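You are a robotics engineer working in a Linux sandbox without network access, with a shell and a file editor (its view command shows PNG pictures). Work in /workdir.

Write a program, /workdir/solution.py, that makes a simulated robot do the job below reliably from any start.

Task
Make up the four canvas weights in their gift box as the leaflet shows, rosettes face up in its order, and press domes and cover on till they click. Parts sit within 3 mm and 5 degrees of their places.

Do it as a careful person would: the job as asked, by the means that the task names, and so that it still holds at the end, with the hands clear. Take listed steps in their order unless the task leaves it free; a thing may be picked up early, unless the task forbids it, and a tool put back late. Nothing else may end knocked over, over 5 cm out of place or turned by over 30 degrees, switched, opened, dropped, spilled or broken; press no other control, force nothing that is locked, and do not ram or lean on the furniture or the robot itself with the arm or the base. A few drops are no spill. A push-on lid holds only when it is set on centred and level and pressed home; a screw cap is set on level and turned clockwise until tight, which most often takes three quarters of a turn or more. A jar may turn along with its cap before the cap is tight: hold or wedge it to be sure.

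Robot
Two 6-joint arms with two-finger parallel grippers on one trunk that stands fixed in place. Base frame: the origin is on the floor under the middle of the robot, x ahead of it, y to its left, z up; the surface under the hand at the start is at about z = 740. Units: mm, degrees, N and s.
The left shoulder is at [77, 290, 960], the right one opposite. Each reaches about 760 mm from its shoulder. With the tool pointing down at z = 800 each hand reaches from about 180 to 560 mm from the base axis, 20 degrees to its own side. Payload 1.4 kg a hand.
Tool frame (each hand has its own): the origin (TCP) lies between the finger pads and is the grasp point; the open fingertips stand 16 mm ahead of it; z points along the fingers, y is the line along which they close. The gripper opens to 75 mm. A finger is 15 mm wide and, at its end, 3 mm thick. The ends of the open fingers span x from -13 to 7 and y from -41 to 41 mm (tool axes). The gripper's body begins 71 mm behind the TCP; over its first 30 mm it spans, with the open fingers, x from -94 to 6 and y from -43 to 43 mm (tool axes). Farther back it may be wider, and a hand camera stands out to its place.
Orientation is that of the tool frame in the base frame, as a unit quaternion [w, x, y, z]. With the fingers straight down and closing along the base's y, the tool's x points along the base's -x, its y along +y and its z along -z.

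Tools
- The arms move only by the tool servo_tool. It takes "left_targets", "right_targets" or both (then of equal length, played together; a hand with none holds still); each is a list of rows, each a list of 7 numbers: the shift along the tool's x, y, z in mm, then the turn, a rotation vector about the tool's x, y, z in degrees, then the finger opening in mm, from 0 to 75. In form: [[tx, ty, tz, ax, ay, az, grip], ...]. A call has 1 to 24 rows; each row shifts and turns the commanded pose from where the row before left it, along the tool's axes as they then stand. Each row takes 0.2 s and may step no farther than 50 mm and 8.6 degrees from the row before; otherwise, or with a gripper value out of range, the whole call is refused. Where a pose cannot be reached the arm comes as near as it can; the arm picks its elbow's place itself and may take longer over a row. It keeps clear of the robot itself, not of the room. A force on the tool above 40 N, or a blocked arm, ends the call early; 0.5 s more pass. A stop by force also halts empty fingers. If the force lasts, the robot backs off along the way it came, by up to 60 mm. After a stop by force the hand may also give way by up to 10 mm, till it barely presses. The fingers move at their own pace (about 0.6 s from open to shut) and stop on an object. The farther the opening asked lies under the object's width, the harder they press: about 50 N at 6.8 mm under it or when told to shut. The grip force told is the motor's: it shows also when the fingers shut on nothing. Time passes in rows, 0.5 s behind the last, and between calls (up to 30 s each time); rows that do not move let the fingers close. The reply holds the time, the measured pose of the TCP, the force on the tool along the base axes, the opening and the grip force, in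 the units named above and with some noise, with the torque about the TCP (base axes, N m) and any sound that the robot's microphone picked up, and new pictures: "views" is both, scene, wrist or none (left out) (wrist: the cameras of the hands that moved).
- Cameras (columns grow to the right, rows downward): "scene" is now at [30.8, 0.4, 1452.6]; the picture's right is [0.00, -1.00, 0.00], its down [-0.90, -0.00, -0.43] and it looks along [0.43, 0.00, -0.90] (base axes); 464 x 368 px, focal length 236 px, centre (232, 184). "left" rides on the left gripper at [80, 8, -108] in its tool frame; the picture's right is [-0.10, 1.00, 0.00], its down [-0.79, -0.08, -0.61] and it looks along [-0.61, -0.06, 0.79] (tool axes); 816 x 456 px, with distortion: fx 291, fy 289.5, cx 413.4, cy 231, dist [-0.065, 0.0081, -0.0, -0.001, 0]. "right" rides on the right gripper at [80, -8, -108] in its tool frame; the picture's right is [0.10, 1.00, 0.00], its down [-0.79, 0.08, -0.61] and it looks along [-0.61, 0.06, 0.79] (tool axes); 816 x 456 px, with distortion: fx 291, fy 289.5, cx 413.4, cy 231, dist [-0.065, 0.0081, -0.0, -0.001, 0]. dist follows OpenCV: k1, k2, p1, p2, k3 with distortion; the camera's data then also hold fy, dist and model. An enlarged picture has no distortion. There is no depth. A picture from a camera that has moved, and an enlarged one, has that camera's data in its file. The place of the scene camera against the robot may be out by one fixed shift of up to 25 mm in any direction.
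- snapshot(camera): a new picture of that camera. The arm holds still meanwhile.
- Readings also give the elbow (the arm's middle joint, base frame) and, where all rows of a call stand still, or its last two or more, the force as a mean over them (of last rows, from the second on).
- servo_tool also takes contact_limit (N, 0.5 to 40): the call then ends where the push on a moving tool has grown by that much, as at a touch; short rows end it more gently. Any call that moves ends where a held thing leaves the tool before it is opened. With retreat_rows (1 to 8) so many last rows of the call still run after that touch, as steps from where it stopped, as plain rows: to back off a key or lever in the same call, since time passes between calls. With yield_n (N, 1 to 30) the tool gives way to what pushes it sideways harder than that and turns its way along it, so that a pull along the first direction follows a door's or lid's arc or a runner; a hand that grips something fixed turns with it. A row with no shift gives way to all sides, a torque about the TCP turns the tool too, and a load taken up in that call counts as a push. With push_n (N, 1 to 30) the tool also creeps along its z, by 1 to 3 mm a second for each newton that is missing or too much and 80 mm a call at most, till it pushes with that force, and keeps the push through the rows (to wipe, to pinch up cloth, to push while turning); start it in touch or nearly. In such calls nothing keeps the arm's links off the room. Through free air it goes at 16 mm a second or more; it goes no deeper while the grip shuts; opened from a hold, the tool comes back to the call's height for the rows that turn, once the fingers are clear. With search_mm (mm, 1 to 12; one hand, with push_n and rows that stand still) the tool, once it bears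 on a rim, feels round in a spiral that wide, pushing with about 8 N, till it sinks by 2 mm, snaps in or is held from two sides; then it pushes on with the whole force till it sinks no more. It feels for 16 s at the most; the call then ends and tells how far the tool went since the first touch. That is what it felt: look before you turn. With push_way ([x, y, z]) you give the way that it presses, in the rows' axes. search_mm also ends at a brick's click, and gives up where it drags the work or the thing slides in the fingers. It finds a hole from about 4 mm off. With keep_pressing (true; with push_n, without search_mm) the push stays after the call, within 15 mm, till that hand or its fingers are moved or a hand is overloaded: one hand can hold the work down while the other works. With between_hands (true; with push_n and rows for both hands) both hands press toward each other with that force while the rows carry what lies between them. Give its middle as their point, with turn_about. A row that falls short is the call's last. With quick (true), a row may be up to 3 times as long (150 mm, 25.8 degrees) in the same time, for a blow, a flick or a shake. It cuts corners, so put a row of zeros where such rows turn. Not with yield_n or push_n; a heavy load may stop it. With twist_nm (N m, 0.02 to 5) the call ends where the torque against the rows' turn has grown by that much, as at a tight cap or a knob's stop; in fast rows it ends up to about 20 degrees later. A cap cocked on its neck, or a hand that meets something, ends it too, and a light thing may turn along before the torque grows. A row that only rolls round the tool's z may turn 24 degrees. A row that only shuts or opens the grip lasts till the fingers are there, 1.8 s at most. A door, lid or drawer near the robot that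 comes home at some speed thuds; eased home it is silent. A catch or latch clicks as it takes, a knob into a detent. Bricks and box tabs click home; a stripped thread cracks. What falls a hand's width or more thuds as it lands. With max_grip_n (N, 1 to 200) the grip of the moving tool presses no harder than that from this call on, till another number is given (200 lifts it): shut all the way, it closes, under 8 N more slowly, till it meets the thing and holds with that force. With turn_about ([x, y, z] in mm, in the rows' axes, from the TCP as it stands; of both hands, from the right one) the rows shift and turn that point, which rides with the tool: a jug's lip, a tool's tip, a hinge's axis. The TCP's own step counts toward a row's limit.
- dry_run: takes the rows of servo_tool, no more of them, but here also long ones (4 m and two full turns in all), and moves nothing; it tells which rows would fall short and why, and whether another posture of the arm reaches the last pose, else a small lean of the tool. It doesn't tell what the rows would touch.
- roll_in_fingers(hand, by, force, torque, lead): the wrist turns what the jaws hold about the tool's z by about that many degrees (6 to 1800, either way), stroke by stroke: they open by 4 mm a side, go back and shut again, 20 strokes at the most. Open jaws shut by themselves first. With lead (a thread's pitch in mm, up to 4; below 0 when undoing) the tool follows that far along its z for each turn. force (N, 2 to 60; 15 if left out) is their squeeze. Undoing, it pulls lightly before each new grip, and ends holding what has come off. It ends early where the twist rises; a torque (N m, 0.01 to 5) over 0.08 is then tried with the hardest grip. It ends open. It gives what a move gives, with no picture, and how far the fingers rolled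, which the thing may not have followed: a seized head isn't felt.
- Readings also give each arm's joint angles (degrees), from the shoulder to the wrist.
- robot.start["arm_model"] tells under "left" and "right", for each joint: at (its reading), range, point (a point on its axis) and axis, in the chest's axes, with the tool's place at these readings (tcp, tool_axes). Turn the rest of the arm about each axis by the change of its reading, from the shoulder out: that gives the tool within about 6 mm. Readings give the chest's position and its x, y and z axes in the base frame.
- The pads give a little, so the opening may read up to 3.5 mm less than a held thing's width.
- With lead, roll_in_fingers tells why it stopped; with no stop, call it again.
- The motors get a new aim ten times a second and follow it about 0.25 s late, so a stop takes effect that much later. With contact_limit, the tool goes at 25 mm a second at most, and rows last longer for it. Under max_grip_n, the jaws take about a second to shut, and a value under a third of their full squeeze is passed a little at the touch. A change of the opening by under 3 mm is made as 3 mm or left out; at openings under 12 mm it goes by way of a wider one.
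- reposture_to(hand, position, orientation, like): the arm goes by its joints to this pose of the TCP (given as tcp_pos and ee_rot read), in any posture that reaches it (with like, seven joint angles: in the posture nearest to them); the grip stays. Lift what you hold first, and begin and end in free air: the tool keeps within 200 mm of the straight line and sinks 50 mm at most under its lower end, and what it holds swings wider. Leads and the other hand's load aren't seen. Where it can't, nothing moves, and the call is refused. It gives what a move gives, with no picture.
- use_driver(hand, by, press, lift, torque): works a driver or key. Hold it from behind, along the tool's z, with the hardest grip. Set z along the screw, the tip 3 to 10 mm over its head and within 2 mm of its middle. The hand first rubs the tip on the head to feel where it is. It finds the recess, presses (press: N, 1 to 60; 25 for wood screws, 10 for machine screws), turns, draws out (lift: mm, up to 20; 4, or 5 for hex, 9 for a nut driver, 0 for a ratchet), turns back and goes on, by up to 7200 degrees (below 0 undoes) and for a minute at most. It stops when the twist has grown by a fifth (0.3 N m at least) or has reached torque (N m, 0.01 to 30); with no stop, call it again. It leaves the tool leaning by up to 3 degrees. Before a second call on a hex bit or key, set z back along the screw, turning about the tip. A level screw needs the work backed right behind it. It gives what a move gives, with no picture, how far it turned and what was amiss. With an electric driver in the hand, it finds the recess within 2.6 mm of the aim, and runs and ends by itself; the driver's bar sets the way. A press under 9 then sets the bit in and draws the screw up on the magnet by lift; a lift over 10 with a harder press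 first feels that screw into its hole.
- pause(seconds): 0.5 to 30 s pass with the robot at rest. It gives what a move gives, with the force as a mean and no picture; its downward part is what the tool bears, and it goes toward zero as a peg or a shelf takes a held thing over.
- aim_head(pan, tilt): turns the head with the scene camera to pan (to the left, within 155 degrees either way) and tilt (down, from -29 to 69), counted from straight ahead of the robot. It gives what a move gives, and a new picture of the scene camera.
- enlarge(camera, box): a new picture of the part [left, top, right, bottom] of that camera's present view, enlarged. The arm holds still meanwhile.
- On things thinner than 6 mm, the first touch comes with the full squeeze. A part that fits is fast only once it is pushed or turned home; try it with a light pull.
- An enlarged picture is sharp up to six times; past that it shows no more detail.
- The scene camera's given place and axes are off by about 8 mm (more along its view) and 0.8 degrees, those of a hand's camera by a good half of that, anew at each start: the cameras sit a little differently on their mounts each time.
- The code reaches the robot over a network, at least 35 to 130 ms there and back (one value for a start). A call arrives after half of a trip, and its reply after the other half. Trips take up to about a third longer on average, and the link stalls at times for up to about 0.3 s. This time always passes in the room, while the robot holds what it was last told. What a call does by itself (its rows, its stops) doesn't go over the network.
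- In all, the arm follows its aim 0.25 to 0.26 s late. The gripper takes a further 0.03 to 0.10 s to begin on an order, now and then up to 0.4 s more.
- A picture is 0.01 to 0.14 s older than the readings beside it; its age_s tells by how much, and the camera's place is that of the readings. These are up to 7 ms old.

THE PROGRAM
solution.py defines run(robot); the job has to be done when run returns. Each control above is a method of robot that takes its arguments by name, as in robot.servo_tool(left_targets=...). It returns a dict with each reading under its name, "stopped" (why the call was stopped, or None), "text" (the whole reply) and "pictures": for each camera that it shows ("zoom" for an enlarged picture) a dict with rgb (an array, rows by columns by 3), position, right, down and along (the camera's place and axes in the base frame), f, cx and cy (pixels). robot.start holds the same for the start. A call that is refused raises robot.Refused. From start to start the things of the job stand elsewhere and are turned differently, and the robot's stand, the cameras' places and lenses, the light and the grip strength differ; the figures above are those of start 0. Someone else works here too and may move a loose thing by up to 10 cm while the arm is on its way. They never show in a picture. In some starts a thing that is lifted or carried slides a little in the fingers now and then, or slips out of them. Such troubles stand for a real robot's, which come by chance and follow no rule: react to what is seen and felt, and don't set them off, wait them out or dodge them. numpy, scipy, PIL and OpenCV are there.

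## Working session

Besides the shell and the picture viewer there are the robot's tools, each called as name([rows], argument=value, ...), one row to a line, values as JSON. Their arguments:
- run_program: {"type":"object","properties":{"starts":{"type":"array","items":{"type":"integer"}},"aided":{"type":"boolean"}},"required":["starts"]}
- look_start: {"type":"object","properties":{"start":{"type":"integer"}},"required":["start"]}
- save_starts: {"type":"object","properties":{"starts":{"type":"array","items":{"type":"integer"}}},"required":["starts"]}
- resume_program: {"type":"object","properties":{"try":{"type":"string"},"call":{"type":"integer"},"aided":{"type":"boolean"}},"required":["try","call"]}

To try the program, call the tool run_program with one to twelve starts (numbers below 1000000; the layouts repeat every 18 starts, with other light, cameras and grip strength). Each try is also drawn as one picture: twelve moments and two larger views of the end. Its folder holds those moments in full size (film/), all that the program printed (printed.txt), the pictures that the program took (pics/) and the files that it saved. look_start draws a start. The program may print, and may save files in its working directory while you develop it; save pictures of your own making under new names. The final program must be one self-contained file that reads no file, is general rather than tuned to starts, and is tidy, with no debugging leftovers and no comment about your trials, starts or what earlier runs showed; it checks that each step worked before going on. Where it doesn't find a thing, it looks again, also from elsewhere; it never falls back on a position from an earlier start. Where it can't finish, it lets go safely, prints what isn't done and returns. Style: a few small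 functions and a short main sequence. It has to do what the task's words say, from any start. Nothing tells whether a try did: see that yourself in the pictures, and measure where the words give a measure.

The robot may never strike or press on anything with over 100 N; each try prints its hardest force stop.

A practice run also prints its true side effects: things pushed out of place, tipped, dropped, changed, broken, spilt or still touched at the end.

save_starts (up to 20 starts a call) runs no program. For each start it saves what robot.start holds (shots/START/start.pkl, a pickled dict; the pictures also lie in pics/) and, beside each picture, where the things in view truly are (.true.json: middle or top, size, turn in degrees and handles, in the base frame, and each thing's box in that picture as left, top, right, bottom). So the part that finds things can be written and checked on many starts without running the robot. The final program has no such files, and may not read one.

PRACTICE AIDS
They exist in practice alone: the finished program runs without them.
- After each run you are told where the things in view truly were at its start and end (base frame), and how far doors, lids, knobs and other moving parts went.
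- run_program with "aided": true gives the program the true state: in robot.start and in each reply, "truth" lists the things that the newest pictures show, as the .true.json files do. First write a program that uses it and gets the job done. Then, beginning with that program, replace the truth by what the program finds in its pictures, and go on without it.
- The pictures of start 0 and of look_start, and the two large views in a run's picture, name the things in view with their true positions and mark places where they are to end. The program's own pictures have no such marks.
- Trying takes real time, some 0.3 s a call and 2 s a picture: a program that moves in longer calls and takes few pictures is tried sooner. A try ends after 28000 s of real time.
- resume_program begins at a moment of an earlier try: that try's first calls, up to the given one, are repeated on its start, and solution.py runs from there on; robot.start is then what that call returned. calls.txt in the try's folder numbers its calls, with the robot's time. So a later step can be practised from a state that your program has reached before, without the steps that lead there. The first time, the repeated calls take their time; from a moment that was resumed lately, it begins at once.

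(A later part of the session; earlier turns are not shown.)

resume_program(try="039_start49", call=1)

```text
start 49: the program ran to its end; ended at 11 s after 5 calls; force stops 0; side effects: none; picture: runs/041_start49/film.png
truly, at the start (base frame, mm): gift box base middle [340.0, -67.0, 748.0], turned -88.0 degrees; weight shell middle [211.0, 152.0, 750.0], turned -82.0 degrees; steel slug middle [341.0, 183.0, 746.0], turned 94.0 degrees; rosette disc middle [377.0, -317.0, 757.0], turned -75.0 degrees; weight shell middle [363.0, 106.0, 750.0], turned 97.0 degrees; steel slug middle [531.0, 96.0, 746.0], turned -117.0 degrees; rosette disc middle [292.0, -267.0, 757.0], turned -75.0 degrees; weight shell middle [288.0, 104.0, 750.0], turned -18.0 degrees; steel slug middle [449.0, 217.0, 746.0], turned 141.0 degrees; rosette disc middle [359.0, -249.0, 757.0], turned -75.0 degrees; weight shell middle [248.0, 6.0, 750.0], turned 146.0 degrees; steel slug middle [435.0, 100.0, 746.0], turned 50.0 degrees; rosette disc middle [310.0, -335.0, 757.0], turned -75.0 degrees; gold-rimmed dome middle [246.0, -86.0, 749.0], turned 156.0 degrees; gold-rimmed dome middle [523.0, -277.0, 749.0], turned 71.0 degrees; gold-rimmed dome middle [204.0, -270.0, 749.0], turned -125.0 degrees
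truly, at the end (base frame, mm): gift box base middle [340.0, -67.0, 748.0], turned -88.0 degrees; weight shell middle [211.0, 152.0, 750.0], turned -82.0 degrees; steel slug middle [341.0, 183.0, 746.0], turned 94.0 degrees; rosette disc middle [377.0, -317.0, 757.0], turned -75.0 degrees; weight shell middle [363.0, 106.0, 750.0], turned 97.0 degrees; steel slug middle [531.0, 96.0, 746.0], turned -117.0 degrees; rosette disc middle [292.0, -267.0, 757.0], turned -75.0 degrees; weight shell middle [288.0, 104.0, 750.0], turned -18.0 degrees; steel slug middle [449.0, 217.0, 746.0], turned 141.0 degrees; rosette disc middle [359.0, -249.0, 757.0], turned -75.0 degrees; weight shell middle [248.0, 6.0, 750.0], turned 146.0 degrees; steel slug middle [435.0, 100.0, 746.0], turned 50.0 degrees; rosette disc middle [310.0, -335.0, 757.0], turned -75.0 degrees; gold-rimmed dome middle [246.0, -86.0, 749.0], turned 156.0 degrees; gold-rimmed dome middle [523.0, -277.0, 749.0], turned 71.0 degrees; gold-rimmed dome middle [204.0, -270.0, 749.0], turned -125.0 degrees
left hand would fall short: row 4, 5, 7 (row 4: the arm would meet the robot's body; short by 17.0 mm and 0.0 degrees; no clear posture reaches the last pose from here; it does with the tool turned by [1.0, 15.0, 0.0] degrees about the base axes)
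{'stopped': None, 'left hand would fall short': "row 4, 5, 7 (row 4: the arm would meet the robot's body; short by 17.0 mm and 0.0 degrees; no clear posture reaches the last pose from here; it does with the tool turned by [1.0, 15.0, 0.0] degrees about the base axes)", 'pictures': {}}
```

```bash
cd /workdir && wc -l src/*.py && cat build.sh && cat src/a_geometry.py src/b_shapes.py src/c_views.py
```

```text
   81 src/a_geometry.py
   85 src/b_shapes.py
  170 src/c_views.py
  282 src/d_arm.py
  102 src/e_find.py
  213 src/f_table.py
  214 src/g_job.py
   83 src/h_load.py
  174 src/i_round.py
  180 src/j_cover.py
   31 src/k_main.py
 1615 total
#!/bin/bash
# ./build.sh [extra files] -> dev build ; ./build.sh final -> stripped
cd /workdir
if [ "$1" = final ]; then cat src/*.py | grep -v '#D$' > solution.py; else cat src/*.py "$@" > solution.py; fi
python3 -c "import ast;ast.parse(open('/workdir/solution.py').read())"
"""Makes up four canvas weights in their gift box: shells, slugs, rosette discs, domes, cover.

The head camera finds the parts. The hand cameras calibrate the arms on the box and measure each
part before it is gripped, in the fingers and in its place. Units: mm, degrees, N.
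"""
from collections import namedtuple
from itertools import permutations, product

import cv2
import numpy as np
from numpy.linalg import inv, norm
from scipy.ndimage import gaussian_filter1d
from scipy.optimize import least_squares
from scipy.spatial.transform import Rotation

TABLE = 740.0
UP = np.array([0.0, 0.0, 1.0])


class Trouble(Exception):
    """A step did not work."""


# ---------------------------------------------------------------- poses

def pose(shift=(0, 0, 0), turn=(0, 0, 0)):
    """The 4 x 4 matrix of a shift and a rotation vector."""
    T = np.eye(4)
    T[:3, :3] = cv2.Rodrigues(np.radians(np.array(turn, float)))[0]
    T[:3, 3] = shift
    return T


def twist(T):
    """Shift and rotation vector of a pose, as six numbers."""
    return np.r_[T[:3, 3], Rotation.from_matrix(T[:3, :3]).as_rotvec(degrees=True)]


def apply(T, points):
    return np.asarray(points, float) @ T[:3, :3].T + T[:3, 3]


def heading(azimuth):
    return np.array([np.cos(np.radians(azimuth)), np.sin(np.radians(azimuth)), 0.0])


def azimuth_of(vector):
    return np.degrees(np.arctan2(vector[1], vector[0]))


def lean_of(T):
    return np.degrees(np.arccos(np.clip(T[2, 2], -1, 1)))


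def level(T, z=None):
    """The same pose without its lean."""
    return pose([T[0, 3], T[1, 3], T[2, 3] if z is None else z], UP * azimuth_of(T[:3, 0]))


def hand_pose(tip, azimuth, tilt, side=0):
    """Fingertips at tip, the camera looking along azimuth, the fingers leaning that way by tilt and to its left by side."""
    return pose(tip, UP * azimuth) @ pose(turn=(side, 0, 0)) @ pose(turn=(0, 180 - tilt, 0))


def raised(T, by):
    return pose(UP * by) @ T


def between(A, B, share):
    step = twist(inv(A) @ B) * share
    return A @ pose(step[:3], step[3:])


def variations(reach, step):
    """Poses on a grid round the identity; reach and step are each a shift and a rotation vector."""
    spans = [np.arange(-round(r / s), round(r / s) + 1) * s for r, s in zip(reach, np.broadcast_to(step, 6))]
    shifts = np.array(list(product(*spans[:3])))
    poses = np.array([pose(turn=turn) for turn in product(*spans[3:])])[:, None].repeat(len(shifts), 1)
    poses[:, :, :3, 3] = shifts
    return poses.reshape(-1, 4, 4)


# ---------------------------------------------------------------- shapes

def circle(radius, z, x=0.0):
    angle = np.arange(60) * np.pi / 30
    out = np.c_[np.cos(angle), np.sin(angle), 0 * angle]
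    return np.c_[radius * out + [x, 0, z], np.cross(UP, out)]


def path(corners, spacing=3.0):
    """Points and tangents along straight lines through the corners."""
    pieces = []
    for a, b in zip(np.array(corners[:-1], float), np.array(corners[1:], float)):
        count = int(np.ceil(norm(b - a) / spacing))
        share = (np.arange(count)[:, None] + 0.5) / count
        pieces.append(np.c_[a + share * (b - a), np.tile((b - a) / norm(b - a), (count, 1))])
    return np.vstack(pieces)


def rectangle(length, width, z):
    return path([(x * length / 2, y * width / 2, z) for x, y in ((-1, -1), (1, -1), (1, 1), (-1, 1), (-1, -1))])


class Shape:
    """The sharp edges of a thing, a test for points inside it and its round wall (radius, foot, top).
    The origin is the middle of its foot."""

    def __init__(self, edges, inside=None, wall=None):
        edges = np.vstack(edges)
        self.points, self.tangents, self.wall = edges[:, :3], edges[:, 3:], wall
        self.inside = inside or (lambda X: np.zeros(X.shape[:-1], bool))

    def edges(self, eye):
        """Points and tangents of the edges, with the flanks of the wall as seen from eye."""
        edges = [np.c_[self.points, self.tangents]]
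        if self.wall and norm(eye[:2]) > 2 * self.wall[0]:
            radius, foot, top = self.wall
            for side in (-1, 1):
                flank = radius * heading(azimuth_of(eye) + side * np.degrees(np.arccos(radius / norm(eye[:2]))))
                edges.append(path([flank + UP * (foot + 1), flank + UP * (top - 1)], 1.5))
        return np.hsplit(np.vstack(edges), 2)


def turned(corners, rings):
    """A round thing from its corners (radius, z) and solid rings (inner, outer, foot, top), the wall's first."""
    def inside(X):
        r, z = np.hypot(X[..., 0], X[..., 1]), X[..., 2]
        return np.any([(r >= a) & (r < b) & (z > foot) & (z < top) for a, b, foot, top in rings], axis=0)
    return Shape([circle(*corner) for corner in corners], inside, rings[0][1:])


def joined(parts):
    """One shape of several (shape, place)."""
    edges = [np.c_[apply(T, shape.points), shape.tangents @ T[:3, :3].T] for shape, T in parts]
    return Shape(edges, lambda X: np.any([shape.inside(apply(inv(T), X)) for shape, T in parts], axis=0))


def inside_box(X):
    x, y, z = abs(X[..., 0]), abs(X[..., 1]), X[..., 2]
    pocket = (np.hypot(abs(x - 56) - 28, y) < 24.4) & (z > 10)
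    return ((x < 118) & (y < 30) & (z < 8) | (x < 113.6) & (y < 27.2) & (z < 16)) & ~pocket


def finger_outline(opening):
    outline = np.array([(-24.2, 0, -21.5), (-5.2, 0, -0.3), (5.1, 0, 0), (5.4, 2.8, 0.5), (5.8, 6.8, -23.1)])
    return Shape([path((outline + [0, opening / 2, 0]) * [1, side, 1], 1.0) for side in (-1, 1)])


POCKETS = (-84, -28, 28, 84)
COLOURS = ("red", "yellow", "green", "blue")
BOX = Shape([rectangle(236, 60, 0), rectangle(236, 60, 8), rectangle(227.2, 54.4, 8), rectangle(227.2, 54.4, 16)]
            + [circle(r, z, x) for x in POCKETS for r, z in ((24.4, 16), (24.4, 10), (12, 10))], inside_box)
SHELL = turned([(24, 0), (24, 15), (21.2, 15), (21.2, 19.2), (20.4, 20), (18.9, 20), (18.9, 15), (16.5, 15)],
               [(16.5, 24, 0, 15), (0, 24, 0, 4), (15.5, 24, 4, 14), (18.9, 21.2, 15, 19.2), (18.9, 20.4, 19, 20)])
SLUG = turned([(14, 12), (15, 11), (15, 1)], [(0, 15, 1, 11), (0, 14, 0, 12)])
SLUG_FACE = Shape([circle(14, 12)])
DISC = turned([(18.5, 0), (18.5, 4)], [(0, 18.5, 0, 4)])
DOME = turned([(24, 0), (24, 10.5), (23.5, 11), (21.5, 11)],
              [(0, 24, 0, 10.5), (0, 23.5, 10, 11), (0, 20.5, 11, 13.5), (0, 17, 13, 16), (0, 10, 15, 18)])
COVER_SIZE = (232.4, 60.0, 40.9)
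COVER = Shape([rectangle(*COVER_SIZE[:2], z) for z in (0, 3.2, COVER_SIZE[2] - 3.2, COVER_SIZE[2])])
COVER_BLOCK = np.array(list(product((-128, 128), (-40, 40), (-8, 41))))
COVER_ENDS = np.array([(-112, 0, 0), (112, 0, 0)])
LEAFLET = Shape([path([(45, -210, 96), (0, -210, 0), (0, 210, 0), (45, 210, 96)], 6)])


# ---------------------------------------------------------------- pictures

# Ranges of hue (degrees), saturation and brightness (the table's is 1).
TINTS = {"red": (340, 372, 0.5, 1, 0.15, 9), "yellow": (38, 66, 0.5, 1, 0.3, 9), "green": (90, 165, 0.4, 1, 0.12, 9),
         "blue": (205, 240, 0.6, 1, 0.2, 9), "purple": (250, 305, 0.35, 1, 0.04, 9), "gold": (22, 60, 0.25, 1, 0.15, 1.2),
         "navy": (205, 250, 0.2, 0.62, 0.08, 0.9), "grey": (0, 360, 0, 0.2, 0.3, 9), "pale": (0, 360, 0, 0.42, 0.4, 9)}


def camera_pose(picture):
    T = pose(picture["position"])
    T[:3, :3] = Rotation.from_matrix(np.c_[picture["right"], picture["down"], picture["along"]]).as_matrix()
    return T


class View:
    """A picture with its camera's pose; free marks the pixels that the fingers do not hide."""

    def __init__(self, picture, correction=np.eye(4), white=None):
        self.image, self.white = picture["rgb"].astype(np.float32), white
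        self.T = correction @ camera_pose(picture)
        self.focal = np.array([picture["f"], picture.get("fy", picture["f"])])
        self.centre = np.array([picture["cx"], picture["cy"]])
        self.barrel = picture.get("dist", (0, 0))[:2]
        self.size = np.array(self.image.shape[1::-1])
        self.free = np.ones(self.image.shape[:2], np.float32)

    def project(self, points):
        X = apply(inv(self.T), points)
        xy = X[..., :2] / np.maximum(X[..., 2:], 1)
        r2 = np.minimum((xy ** 2).sum(-1, keepdims=True), 4)
        return xy * (1 + self.barrel[0] * r2 + self.barrel[1] * r2 ** 2) * self.focal + self.centre

    def scale(self, point):
        """Pixels per millimetre at a point."""
        return self.focal[0] / norm(point - self.T[:3, 3])

    def frame(self, points):
        """The box, within the picture, that holds these points."""
        pixels = self.project(points)
        low = np.clip(pixels.min(0), 0, self.size - 24)
        return [int(v) for v in np.r_[low, np.clip(pixels.max(0), low + 24, self.size)]]

    def hide(self, points):
        """Marks the pixels that a thing with these corners hides."""
        cv2.fillConvexPoly(self.free, cv2.convexHull(self.project(points).clip(-9000, 9000).astype(np.int32)), 0)

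    def table_colour(self):
        colours = self.image[self.free > 0]
        return np.median(colours[colours.sum(1) >= np.median(colours.sum(1))], axis=0)

    def tint(self, name):
        """Marks the pixels of this tint."""
        first, last, dull, rich, dark, bright = TINTS[name]
        white = self.table_colour() if self.white is None else self.white
        hue, saturation, value = cv2.split(cv2.cvtColor(np.float32(self.image / white), cv2.COLOR_RGB2HSV))
        return self.free * (((hue - first) % 360 <= last - first) & (saturation >= dull) & (saturation <= rich)
                            & (value >= dark) & (value <= bright))

    def tinted(self, name, points):
        """The share of these points that show this tint."""
        pixels = self.project(points)[None]
        return sample(self.tint(name), pixels).sum() / max(sample(self.free, pixels).sum(), 0.4 * len(points))

    def edge_offsets(self, pixels, normals, reach):
        """How far along each normal the nearest clear edge lies, and how clear it is (0 to 1)."""
        steps = np.arange(-reach - 3, reach + 3.01, 0.5)
        lines = pixels[:, None] + steps[:, None] * normals[:, None]
        profile = sum(sample(self.image, lines + aside * normals[:, None, ::-1] * [-1, 1]) for aside in (-1.5, 0, 1.5)) / 3
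        slope = 2 * norm(gaussian_filter1d(profile, 2, axis=1, order=1), axis=2) / (profile.mean((1, 2))[:, None] + 25)
        peak = (slope >= np.roll(slope, 1, 1)) & (slope > np.roll(slope, -1, 1)) & (abs(steps) <= reach) & (slope > 0.015)
        clear = peak * np.tanh(slope / 0.06)
        best = (clear * np.exp(-(steps / reach) ** 2)).argmax(1).clip(1, len(steps) - 2)
        a, b, c = (slope[np.arange(len(best)), best + k] for k in (-1, 0, 1))
        offsets = steps[best] + 0.25 * (a - c) / np.minimum(a - 2 * b + c, -1e-6)
        return offsets.clip(-reach, reach), clear[np.arange(len(best)), best]


def sample(image, pixels):
    return cv2.remap(image, pixels.astype(np.float32), None, cv2.INTER_LINEAR, borderMode=cv2.BORDER_CONSTANT)


def edge_field(image, blur):
    """Each pixel's edge direction as a vector of twice its angle, of length 0 (flat) to 1 (clear edge)."""
    smooth = cv2.GaussianBlur(image, (0, 0), 0.8)
    light = 8 * (smooth.mean(2, keepdims=True) + 25)
    gx, gy = cv2.Sobel(smooth, -1, 1, 0) / light, cv2.Sobel(smooth, -1, 0, 1) / light
    field = np.dstack([(gx * gx - gy * gy).sum(2), (2 * gx * gy).sum(2)])
    field /= (gx * gx + gy * gy).sum(2, keepdims=True) + 0.04 ** 2
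    return cv2.GaussianBlur(field, (0, 0), blur)


def doubled(normals):
    return np.stack([normals[..., 0] ** 2 - normals[..., 1] ** 2, 2 * normals[..., 0] * normals[..., 1]], -1)


def outline(view, shape, T, others=()):
    """The shape's edge points that the view shows, with their pixels and normals."""
    edges, tangents = shape.edges(apply(inv(T), view.T[:3, 3]))
    points = apply(T, edges)
    toward = view.T[:3, 3] - points
    steps = np.r_[0.3, np.arange(1, 20, 0.7), np.arange(20, 90, 1.5)]
    rays = points[:, None] + toward[:, None] / norm(toward, axis=1)[:, None, None] * steps[:, None]
    pixels = view.project(points)
    shown = (sample(view.free, pixels[None])[0] > 0.99) & ((pixels > 5) & (pixels < view.size - 6)).all(1)
    for other, place in [(shape, T), *others]:
        shown &= ~other.inside(apply(inv(place), rays)).any(1)
    along = view.project(apply(T, edges + 0.1 * tangents)) - pixels
    normals = along[:, ::-1] * [1, -1] / (norm(along, axis=1)[:, None] + 1e-9)
    return edges[shown], pixels[shown], normals[shown]


def align(views, shape, poses, others, step, count):
    """Of these poses, which lie step apart, so many distinct ones whose edges lie best on those in one view or several."""
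    T, scores = poses[len(poses) // 2], np.zeros(len(poses))
    for view in np.atleast_1d(views):
        points, _, normals = outline(view, shape, T, others)
        if len(points) < 12:
            continue
        keep = slice(None, None, len(points) // 150 + 1)
        field = edge_field(view.image, 0.4 * step * view.scale(T[:3, 3])) * view.free[..., None]
        for first in range(0, len(poses), 4000):
            some = poses[first:first + 4000]
            placed = points[keep] @ some[:, :3, :3].transpose(0, 2, 1) + some[:, None, :3, 3]
            scores[first:first + 4000] += (sample(field, view.project(placed)) * doubled(normals[keep])).sum((1, 2))
    found = []
    while len(found) < count and scores.max() > 0:
        found.append(poses[scores.argmax()])
        scores[norm(poses[:, :3, 3] - found[-1][:3, 3], axis=1) < 1.8 * step] = 0
    return found


def edge_misses(view, shape, T, others, reach):
    """For each edge point shown: how its pixel moves with T, how far the picture's edge is, how clear, and the reach in pixels."""
    points, pixels, normals = outline(view, shape, T, others)
    if len(points) < 12:
        return np.zeros((0, 9))
    reach = max(2.0, reach * view.scale(T[:3, 3]))
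    moved = [view.project(apply(T @ pose(step[:3], step[3:]), points)) for step in 0.01 * np.eye(6)]
    slopes = 100 * ((np.array(moved) - pixels) * normals).sum(2).T
    return np.column_stack([slopes, *view.edge_offsets(pixels, normals, reach), np.full(len(points), reach)])


def fit(views, shape, T, spread, others=(), reaches=(1.5, 1, 0.7, 0.5)):
    """Refines T on the edges in one view or several; spread says how far it may move.
    Returns the pose and the share of the outline that the pictures bear out."""
    prior, support = T, 0.0
    for reach in reaches:
        misses = np.vstack([edge_misses(view, shape, T, others, reach) for view in np.atleast_1d(views)])
        if not len(misses):
            return T, 0.0
        slopes, (offsets, clear, span) = misses[:, :6], misses[:, 6:].T
        stiff, away, step = np.diag(1 / np.square(spread)), twist(inv(prior) @ T), np.zeros(6)
        for softness in (1, 0.5, 0.25, 0.2):
            weights = 0.5 * clear ** 2 / (1 + ((slopes @ step - offsets) / (softness * span)) ** 2) ** 2
            step = np.linalg.solve(slopes.T * weights @ slopes + stiff, slopes.T * weights @ offsets - stiff @ away)
        T = T @ pose(step[:3], step[3:])
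        support = np.mean((abs(slopes @ step - offsets) < 1.0) & (clear > 0))
    return T, support


def best_of(fits):
    return max(fits, key=lambda found: found[1])


def match(views, shape, poses, spread, others=(), step=1.0, count=3, **options):
    """The best fit that starts from the middle one of these poses or from one of those that align best."""
    middle = poses[len(poses) // 2]
    starts = [T for T in align(views, shape, poses, others, step, count) if not np.array_equal(T, middle)]
    return best_of(fit(views, shape, T, spread, others, **options) for T in [middle, *starts])
```

```bash
cd /workdir && cat src/d_arm.py src/e_find.py
```

```text
# ---------------------------------------------------------------- arms

JOINTS = [0, 1, 3, 4, 5, 6]
TIP = pose((1, 0, 16))
CAMERA = np.array([79.0, 0.0, -124.0])
MARGINS = np.array([(2, -2), (2, -2), (18, -2), (2, -2), (2, -2), (2, -2)])
SLACK = np.array([0.35, 0.75, 0.5, 0.3, 0.45, 0.45])
GIVE = np.array([0.75, 0.85, 0.75, 3.8, 5.0, 5.0])
FINGER_PARTS = ([(-6, 0, 1), (6, 0, 1), (6, 3.5, 1), (-32, 0, -29), (8, 0, -29), (8, 8.5, -29)],
                [(-32, 0, -29), (8, 0, -29), (8, 8.5, -29), (-75, 0, -80), (15, 0, -80), (15, 45, -80)])
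BODY_PARTS = (list(product((-94, 8), (-32, 25), (-80, -125))), list(product((-84, -4), (-32, 10), (-125, -260))))


class Arm:
    """One arm. Poses are those of the fingertips, corrected for the errors of the joint readings."""

    def __init__(self, robot, side):
        self.robot, self.side, self.sign = robot, side, 1 if side == "left" else -1
        model, chest = robot.start["arm_model"][side], pose(robot.start["chest position"])
        chest[:3, :3] = np.transpose(robot.start["chest axes"])
        self.zero, self.limits = np.array(model["at"])[JOINTS], np.array(model["range"])[JOINTS]
        self.pivots = apply(chest, model["point"])[JOINTS]
        self.axes = np.array([axis / norm(axis) for axis in np.array(model["axis"])[JOINTS] @ chest[:3, :3].T])
        self.tool = chest @ pose(model["tcp"], Rotation.from_matrix(np.transpose(model["tool_axes"])).as_rotvec(degrees=True))
        self.offsets, self.stand, self.mount = np.zeros(6), np.eye(4), np.eye(4)
        self.snaps, self.shunned = 0, []
        self.take(robot.start)
        self.command, self.opening = self.read, 75
        self.lens, self.first_read, self.white = robot.start["pictures"][side], self.read, None

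    def take(self, reply):
        """Keeps the readings of a reply."""
        self.reply = reply
        self.snaps += any(word in str(reply.get("heard")) for word in ("snap", "click"))
        if extra(reply): note(**extra(reply))  #D
        self.read = pose(reply[self.side + "_tcp_pos"],
                         Rotation.from_quat(np.roll(reply[self.side + "_ee_rot"], -1)).as_rotvec(degrees=True))
        self.q = self.solve(self.read, np.array(reply[self.side + "_joint angles"])[JOINTS])[0]
        self.width, self.force = reply[self.side + "_grip_width"], np.array(reply[self.side + "_force"])

    def chain(self, q):
        """The tool's pose at these joint angles, with the joints' pivots and axes."""
        T, pivots, axes = np.eye(4), [], []
        for pivot, axis, angle in zip(self.pivots, self.axes, q - self.zero):
            pivots.append(apply(T, pivot))
            axes.append(T[:3, :3] @ axis)
            step = pose(turn=axis * angle)
            step[:3, 3] = pivot - step[:3, :3] @ pivot
            T = T @ step
        return T @ self.tool, np.array(pivots), np.array(axes)

    def solve(self, goal, q, offsets=0):
        """The joint angles, from q on, that bring the tool nearest to goal, and by how much they miss it."""
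        for _ in range(30):
            T, pivots, axes = self.chain(q + offsets)
            miss = np.r_[goal[:3, 3] - T[:3, 3], 200 * np.radians(twist(goal @ inv(T))[3:])]
            if norm(miss) < 0.02:
                break
            slopes = np.c_[np.cross(axes, T[:3, 3] - pivots), 200 * axes]
            step = np.degrees(slopes @ np.linalg.solve(slopes.T @ slopes + 25 * np.eye(6), miss))
            q = np.clip(q + step / max(1, abs(step).max() / 25), *self.limits.T)
        return q, norm(miss)

    def joints_for(self, goal, q=None):
        return self.solve(inv(self.stand) @ goal @ inv(TIP), self.q if q is None else q, self.offsets)

    def tip_at(self, q):
        return self.stand @ self.chain(q + self.offsets)[0] @ TIP

    @property
    def tip(self):
        return self.tip_at(self.q)

    @property
    def lead(self):
        """How far the command is ahead of each joint."""
        return self.solve(self.command, self.q)[0] - self.q

    def strain(self, goal):
        """How awkward it is to reach goal: 0 is easy, infinite is out of reach or against the robot itself.
        Poses near those in which a step has failed count as harder."""
        shoulder = self.pivots[0, :2]
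        radius = norm(goal[:2, 3] - shoulder)
        outward = (goal[:2, 3] - shoulder) / radius
        tilt = np.degrees(np.arcsin(-goal[2, 0]))
        aside = goal[:2, 1] @ outward
        nearest = 165 + (6 * tilt + 15 * abs(aside) if tilt >= 0 else 2 * tilt + 30 * abs(aside)) + 300 * max(0, goal[2, 1] * aside)
        across = -self.sign * azimuth_of(outward)
        if not nearest < radius < 680 or across > 60 or norm(apply(goal, CAMERA)[:2] - shoulder) < 112:
            return np.inf
        q, miss = self.joints_for(goal, self.guess(goal))
        room = min((q - self.limits[:, 0]).min(), (self.limits[:, 1] - q).min())
        if miss > 0.3 or room < 4 or q[2] < 28:
            return np.inf
        failures = sum(norm(twist(inv(T) @ goal) / (60, 60, 60, 7, 7, 25)) < 1 for T in self.shunned)
        return max(0, 0.15 * (60 - q[2]), 0.3 * (q[2] - 118)) + 0.3 * max(0, 12 - room) + 0.01 * abs(q[5]) + 4 * failures

    # ---- moving

    def play(self, postures, **options):
        """Commands the joints through these postures."""
        rows = []
        for q in postures:
            goal = self.chain(np.clip(q, *(self.limits + MARGINS).T))[0]
            step = twist(inv(self.command) @ goal)
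            count = int(max(norm(step[:3]) / 45, norm(step[3:]) / 8)) + 1
            for left in range(count, 0, -1):
                following = between(self.command, goal, 1 / left)
                rows.append([*map(float, twist(inv(self.command) @ following)), float(self.opening)])
                self.command = following
        for first in range(0, len(rows), 24):
            self.take(self.robot.servo_tool(**{self.side + "_targets": rows[first:first + 24]}, **options))
            reason = self.reply["stopped"] or next((key for key in self.reply if "out of reach" in key), None)
            if reason:
                self.shunned.append(self.tip_at(postures[-1]))
                self.anchor(self.read)
                raise Trouble(f"the {self.side} arm stopped: {reason}")

    def anchor(self, command):
        """Commands a pose close by outright, since the steps of the rows add up to an error."""
        self.command = command
        orientation = np.roll(Rotation.from_matrix(command[:3, :3]).as_quat(), 1)
        try:
            self.take(self.robot.reposture_to(hand=self.side, position=command[:3, 3].tolist(), orientation=orientation.tolist(),
                                              like=self.reply[self.side + "_joint angles"]))
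        except self.robot.Refused as refusal:
            note("REFUSED", refusal)  #D
            pass

    def glide(self, *goals, step=30, **options):
        """Moves along straight lines through the goals, leading each joint by the slack of its friction."""
        q, here, postures = self.q, self.tip, []
        lead = np.clip(self.lead, -SLACK, SLACK)
        for goal in goals:
            way = twist(inv(here) @ goal)
            count = int(max(norm(way[:3]) / step, norm(way[3:]) / 7)) + 1
            for k in range(1, count + 1):
                following = self.joints_for(between(here, goal, k / count), q)[0]
                lead = np.clip(lead + (following - q) * SLACK / 0.06, -SLACK, SLACK)
                q = following
                postures.append(q + lead)
            here = goal
        self.play(postures, **options)

    def travel(self, goal, height):
        """Rises to height, swings over by the joints and comes down to goal."""
        ends = [T.copy() for T in (self.tip, goal)]
        for T in ends:
            T[2, 3] = max(T[2, 3], height)
        first = self.joints_for(ends[0])[0]
        last = self.joints_for(ends[1], self.guess(ends[1]))[0]
        way = [self.tip_at(q) for q in np.linspace(first, last, int(abs(last - first).max() / 6) + 2)]
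        for T in way:
            T[2, 3] = max(T[2, 3], height)
        self.glide(*way, goal, step=40)
        self.anchor(self.command)

    def guess(self, goal):
        """A posture with the elbow up from which to solve for goal."""
        bearing = azimuth_of(goal[:3, 3] - self.pivots[0])
        roll = (azimuth_of(-goal[:3, 0]) - bearing + 180) % 360 - 180
        return np.clip([-bearing, 35, 75, 65, 90, roll], *self.limits.T)

    def settle(self, goal, within=(1.0, 1.0), points=((0, 0, 0),)):
        """Goes to goal until these points of the hand lie within so much of their places (sideways, in height).
        False if something is in the way."""
        for _ in range(10):
            miss = apply(goal, points) - apply(self.tip, points)
            sideways, height = norm(miss[:, :2], axis=1).max(), miss[:, 2].mean()
            if sideways < within[0] and abs(height) < within[1]:
                return True
            if max(sideways, abs(height)) > 6:
                self.glide(raised(goal, 2 * (height < -6)), step=8)
            elif (abs(self.lead) > SLACK + 1.3)[2:].any():
                return False
            else:
                self.nudge(apply(self.tip, points), np.r_[miss[:, :2].ravel(), height * (abs(height) > within[1] / 2)])
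        return max(sideways, abs(height)) < 3

    def nudge(self, points, shifts):
        """Shifts points of the hand sideways and their middle in height, by elbow and wrist, which have the least play."""
        _, pivots, axes = self.chain(self.q + self.offsets)
        moves = np.radians(np.cross(axes[2:], points[:, None] - pivots[2:]))
        slopes = np.vstack([*moves[..., :2].transpose(0, 2, 1), moves[..., 2].mean(0)])
        first = self.q + self.lead
        last = first + np.r_[0, 0, np.linalg.solve(slopes.T @ slopes + 0.03 * np.eye(4), slopes.T @ shifts)]
        self.play([(first + last) / 2, last])

    def lean_on(self, goals, force):
        """Commands the soft joints beyond these poses, so that the tips pass through them pushing down with this force."""
        q, postures = self.q, []
        for goal in goals:
            q = self.joints_for(goal, q)[0]
            T, pivots, axes = self.chain(q)
            torques = force * np.cross(axes, (T @ TIP)[:3, 3] - pivots) @ -UP / 1000
            postures.append(q + GIVE * torques + SLACK * np.clip(5 * torques, -1, 1))
        self.play(postures)

    def grip(self, opening, force=200):
        """Opens or shuts the fingers, with the joints at rest in the middle of their slack."""
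        self.anchor(self.read)
        self.opening = opening
        self.take(self.robot.servo_tool(**{self.side + "_targets": [[0.0] * 6 + [float(opening)]]}, max_grip_n=force))

    def release(self):
        """Opens the fingers a little and draws them back."""
        self.grip(min(75, self.width + 10))
        self.glide(self.tip @ pose(-30 * UP), step=8)

    def rise(self, by):
        self.glide(raised(self.tip, by), step=8)

    def park(self):
        goal = hand_pose((100, 560 * self.sign, 965), 80 * self.sign, 0)
        if norm(self.tip[:3, 3] - goal[:3, 3]) > 30:
            try:
                self.travel(goal, TABLE + 75)
            except Trouble:
                self.anchor(goal @ inv(TIP))

    # ---- seeing

    @property
    def correction(self):
        """From where the camera of this hand is said to be to where it is."""
        return self.tip @ self.mount @ inv(self.read @ TIP)

    def look(self, points=None):
        """A picture of the hand's camera, enlarged on these points."""
        if points is None:
            picture = self.robot.snapshot(camera=self.side)["pictures"][self.side]
        else:
            box = View(self.lens, self.correction @ self.read @ inv(self.first_read)).frame(points)
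            picture = self.robot.enlarge(camera=self.side, box=box)["pictures"]["zoom"]
        before = self.tip  #D
        self.read = camera_pose(picture) @ inv(camera_pose(self.lens)) @ self.first_read
        self.q = self.solve(self.read, self.q)[0]
        note(crept=norm((self.tip - before)[:3, 3]))  #D
        return self.masked(View(picture, self.correction, self.white), FINGER_PARTS)

    def masked(self, view, parts):
        for part, side in product(parts, (-1, 1)):
            view.hide(apply(self.tip, (np.array(part) + [0, self.width / 2, 0]) * [1, side, 1]))
        return view

    def find_fingers(self):
        """Learns from the fingertips in its picture how the camera sits on the hand."""
        view = self.look(apply(self.tip, list(product((-14, 14), (-55, 55), (-25, 12)))))
        view.free[:] = 1
        fingers = finger_outline(self.width)
        seen, support = match(view, fingers, self.tip @ variations((12, 9, 14, 0, 0, 0), 1), (5, 5, 5, 0.3, 0.3, 0.5))
        if support > 0.6:
            self.mount = inv(seen) @ self.tip @ self.mount
        return support > 0.6

    def calibrate(self, sights, box, box_spread):
        """Fits joint offsets and stand so that all sights (joints, box as seen from the tips) show one level box."""
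        def misses(x):
            self.offsets, self.stand = x[:6], pose(x[6:9], [*x[9:11], 0])
            found = box @ pose([*x[11:13], 0], UP * x[13])
            seen = [twist(inv(found) @ self.tip_at(q) @ T) / (1, 1, 1, 0.4, 0.25, 0.2) for q, T in sights]
            return np.r_[np.ravel(seen), x / (0.7, 0.7, 0.7, 4, 4, 4, 8, 8, 8, 0.7, 0.7, box_spread, box_spread, 5)]
        result = least_squares(misses, np.zeros(14), loss="soft_l1", f_scale=2)
        misses(result.x)
        return box @ pose([*result.x[11:13], 0], UP * result.x[13])


def hand_points(opening):
    """Points on the outside of a hand, in the frame of its fingertips."""
    sections = ((0, -5, 5, 3), (-8, -12, 6, 4), (-16, -20, 6, 6), (-24, -27, 7, 7), (-32, -34, 7, 10), (-45, -48, 8, 18), (-60, -65, 10, 28))
    fingers = [(x, side * (opening / 2 + y), z) for z, back, front, thick in sections
               for x in np.linspace(back, front, 6) for y in (0, thick) for side in (-1, 1)]
    body = list(product((-96, -45, 12), (-55, 0, 55), (-87, -150, -240)))
    camera = CAMERA + np.array(list(product((-20, 0, 20), (-30, 0, 30), (-20, 20))))
    return np.vstack([fingers, body, camera])


def around(point, radius, below=0, above=20):
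    """The corners of a block round a point."""
    return np.array(point) + list(product((-radius, radius), (-radius, radius), (-below, above)))


# ---------------------------------------------------------------- finding things

class Map(View):
    """Views from one place, redrawn as seen straight down at a pixel a millimetre."""

    def __init__(self, views, low, high):
        x, y = np.meshgrid(np.arange(low[0], high[0]), np.arange(high[1], low[1], -1))
        self.ground = np.dstack([x, y, np.full(x.shape, TABLE)]).astype(np.float32)
        total, count = 0, 0
        for view in views:
            pixels = view.project(self.ground)
            shown = sample(view.free, pixels) > 0.99
            blurred = cv2.GaussianBlur(view.image, (0, 0), 0.35 * view.scale(self.ground.mean((0, 1))))
            total, count = total + sample(blurred, pixels) * shown[..., None], count + shown
        eye = views[0].T[:3, 3]
        super().__init__(dict(rgb=total / np.maximum(count, 1)[..., None], position=eye, right=(1, 0, 0), down=(0, -1, 0),
                              along=(0, 0, -1), f=eye[2] - TABLE, cx=eye[0] - low[0], cy=high[1] - eye[1]))
        self.free = cv2.erode(np.float32(count > 0), np.ones((5, 5)))
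        self.field = edge_field(self.image, 0.8) * self.free[..., None]
        self.white = self.table_colour() if views[0].white is None else views[0].white

    def layer(self, image, z):
        """An image of this map, for things at height z."""
        return sample(image, self.project(self.ground + np.float32(UP * z)))

    def share(self, name, inner, outer, z):
        """For each place, the share of a ring round it that has this tint."""
        r = np.hypot(*np.mgrid[-outer:outer + 1, -outer:outer + 1])
        ring = np.float32((r >= inner) & (r <= outer))
        tinted, shown = (cv2.filter2D(self.layer(mask, z), -1, ring / ring.sum(), borderType=0)
                         for mask in (self.tint(name), self.free))
        return tinted / np.maximum(shown, 0.6)

    def votes(self, shape, z=0.0, yaws=(0,), pitch=1):
        """For each place, how well the shape's edges are borne out there, and at which yaw."""
        heights = np.round(shape.points[:, 2] / 2) * 2 if np.ptp(shape.points[:, 2]) < 50 else np.round(shape.points[:, 2] / 12) * 12
        layers = {h: cv2.blur(self.layer(self.field, z + h), (2 * pitch - 1,) * 2)[::pitch, ::pitch] for h in set(heights)}
        reach = int(norm(shape.points[:, :2], axis=1).max() / pitch) + 2
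        scores = []
        for yaw in yaws:
            spin = pose(turn=UP * yaw)
            cells = np.round(apply(spin, shape.points)[:, :2] * [1, -1] / pitch).astype(int) + reach
            ways = doubled(apply(spin, shape.tangents)[:, 1::-1]) / len(cells)
            score = 0
            for (h, layer), part in product(layers.items(), (0, 1)):
                kernel = np.zeros((2 * reach + 1,) * 2, np.float32)
                np.add.at(kernel, tuple(cells[heights == h, ::-1].T), ways[heights == h, part])
                score = score + cv2.filter2D(layer[..., part], -1, kernel, borderType=0)
            scores.append(score)
        return [cv2.resize(np.float32(a), tuple(self.size), interpolation=cv2.INTER_NEAREST)
                for a in (np.max(scores, 0), np.array(yaws)[np.argmax(scores, 0)])]

    def peaks(self, score, least, z=0.0, yaws=None):
        """(score, pose) of each peak of a score, best first."""
        score, found = score.copy(), []
        while score.max() > least and len(found) < 8:
            row, column = np.unravel_index(score.argmax(), score.shape)
            found.append((score.max(), pose(self.ground[row, column] + UP * z, UP * (0 if yaws is None else yaws[row, column]))))
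            cv2.circle(score, (int(column), int(row)), 28, 0, -1)
        return found

    def local(self, T):
        """The map's places in the frame of T."""
        return apply(inv(level(T)), self.ground).transpose(2, 0, 1)


def find_round(chart, name, z):
    """For each place on the chart, how much it looks like a round part whose foot is z above the table."""
    if name in COLOURS:
        rim = chart.share(name, 11, 18, z + 4) - chart.share(name, 23, 27, z + 4) / 2
        return rim * np.clip(chart.share("pale", 0, 9, z + 5) * 6, 0, 1)
    if name == "shell":
        score = chart.share("purple", 0, 23, z + 12)
    elif name == "slug":
        plain = np.minimum(chart.share("grey", 0, 12, z + 12), 1 - 4 * chart.share("gold", 16, 26, z + 6))
        score = chart.votes(SLUG, z)[0] * np.clip(plain * 1.3, 0, 1)
    else:
        ring = chart.share("gold", 19, 26, z + 6) - chart.share("gold", 0, 13, z + 6) - chart.share("gold", 33, 38, z + 6)
        score = chart.votes(DOME, z)[0].clip(0) * np.clip(ring * 3, 0, 1)
    return score * (chart.share("grey", 32, 38, 0) > 0.3)


def likeness(view, name, T):
    """How much of a part's own colour the view shows where the part would be; a slug is known by what it hides."""
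    tint, radius, z = {"shell": ("purple", 17, 20), "slug": ("purple", 13, 12), "dome": ("gold", 23.5, 10.5)}.get(name, (name, 17.3, 4))
    points = apply(T, circle(radius, z)[:, :3])
    if name == "dome":
        points = points[np.argsort(norm(points - view.T[:3, 3], axis=1))[:30]]
    return abs((name == "slug") - view.tinted(tint, points))


def find_box(chart):
    """The box's pose, its long axis either way round."""
    mask = cv2.morphologyEx(chart.layer(chart.tint("navy"), 12), cv2.MORPH_OPEN, np.ones((3, 3)))
    mask = cv2.morphologyEx(np.uint8(mask > 0.5), cv2.MORPH_CLOSE, np.ones((5, 5)))
    for contour in sorted(cv2.findContours(mask, cv2.RETR_EXTERNAL, cv2.CHAIN_APPROX_SIMPLE)[0], key=cv2.contourArea)[::-1]:
        (column, row), (length, width), angle = cv2.minAreaRect(contour)
        if 205 < max(length, width) < 270 and 45 < min(length, width) < 85:
            return pose(chart.ground[int(row), int(column)], UP * (-angle if length > width else 90 - angle))
    return None
```

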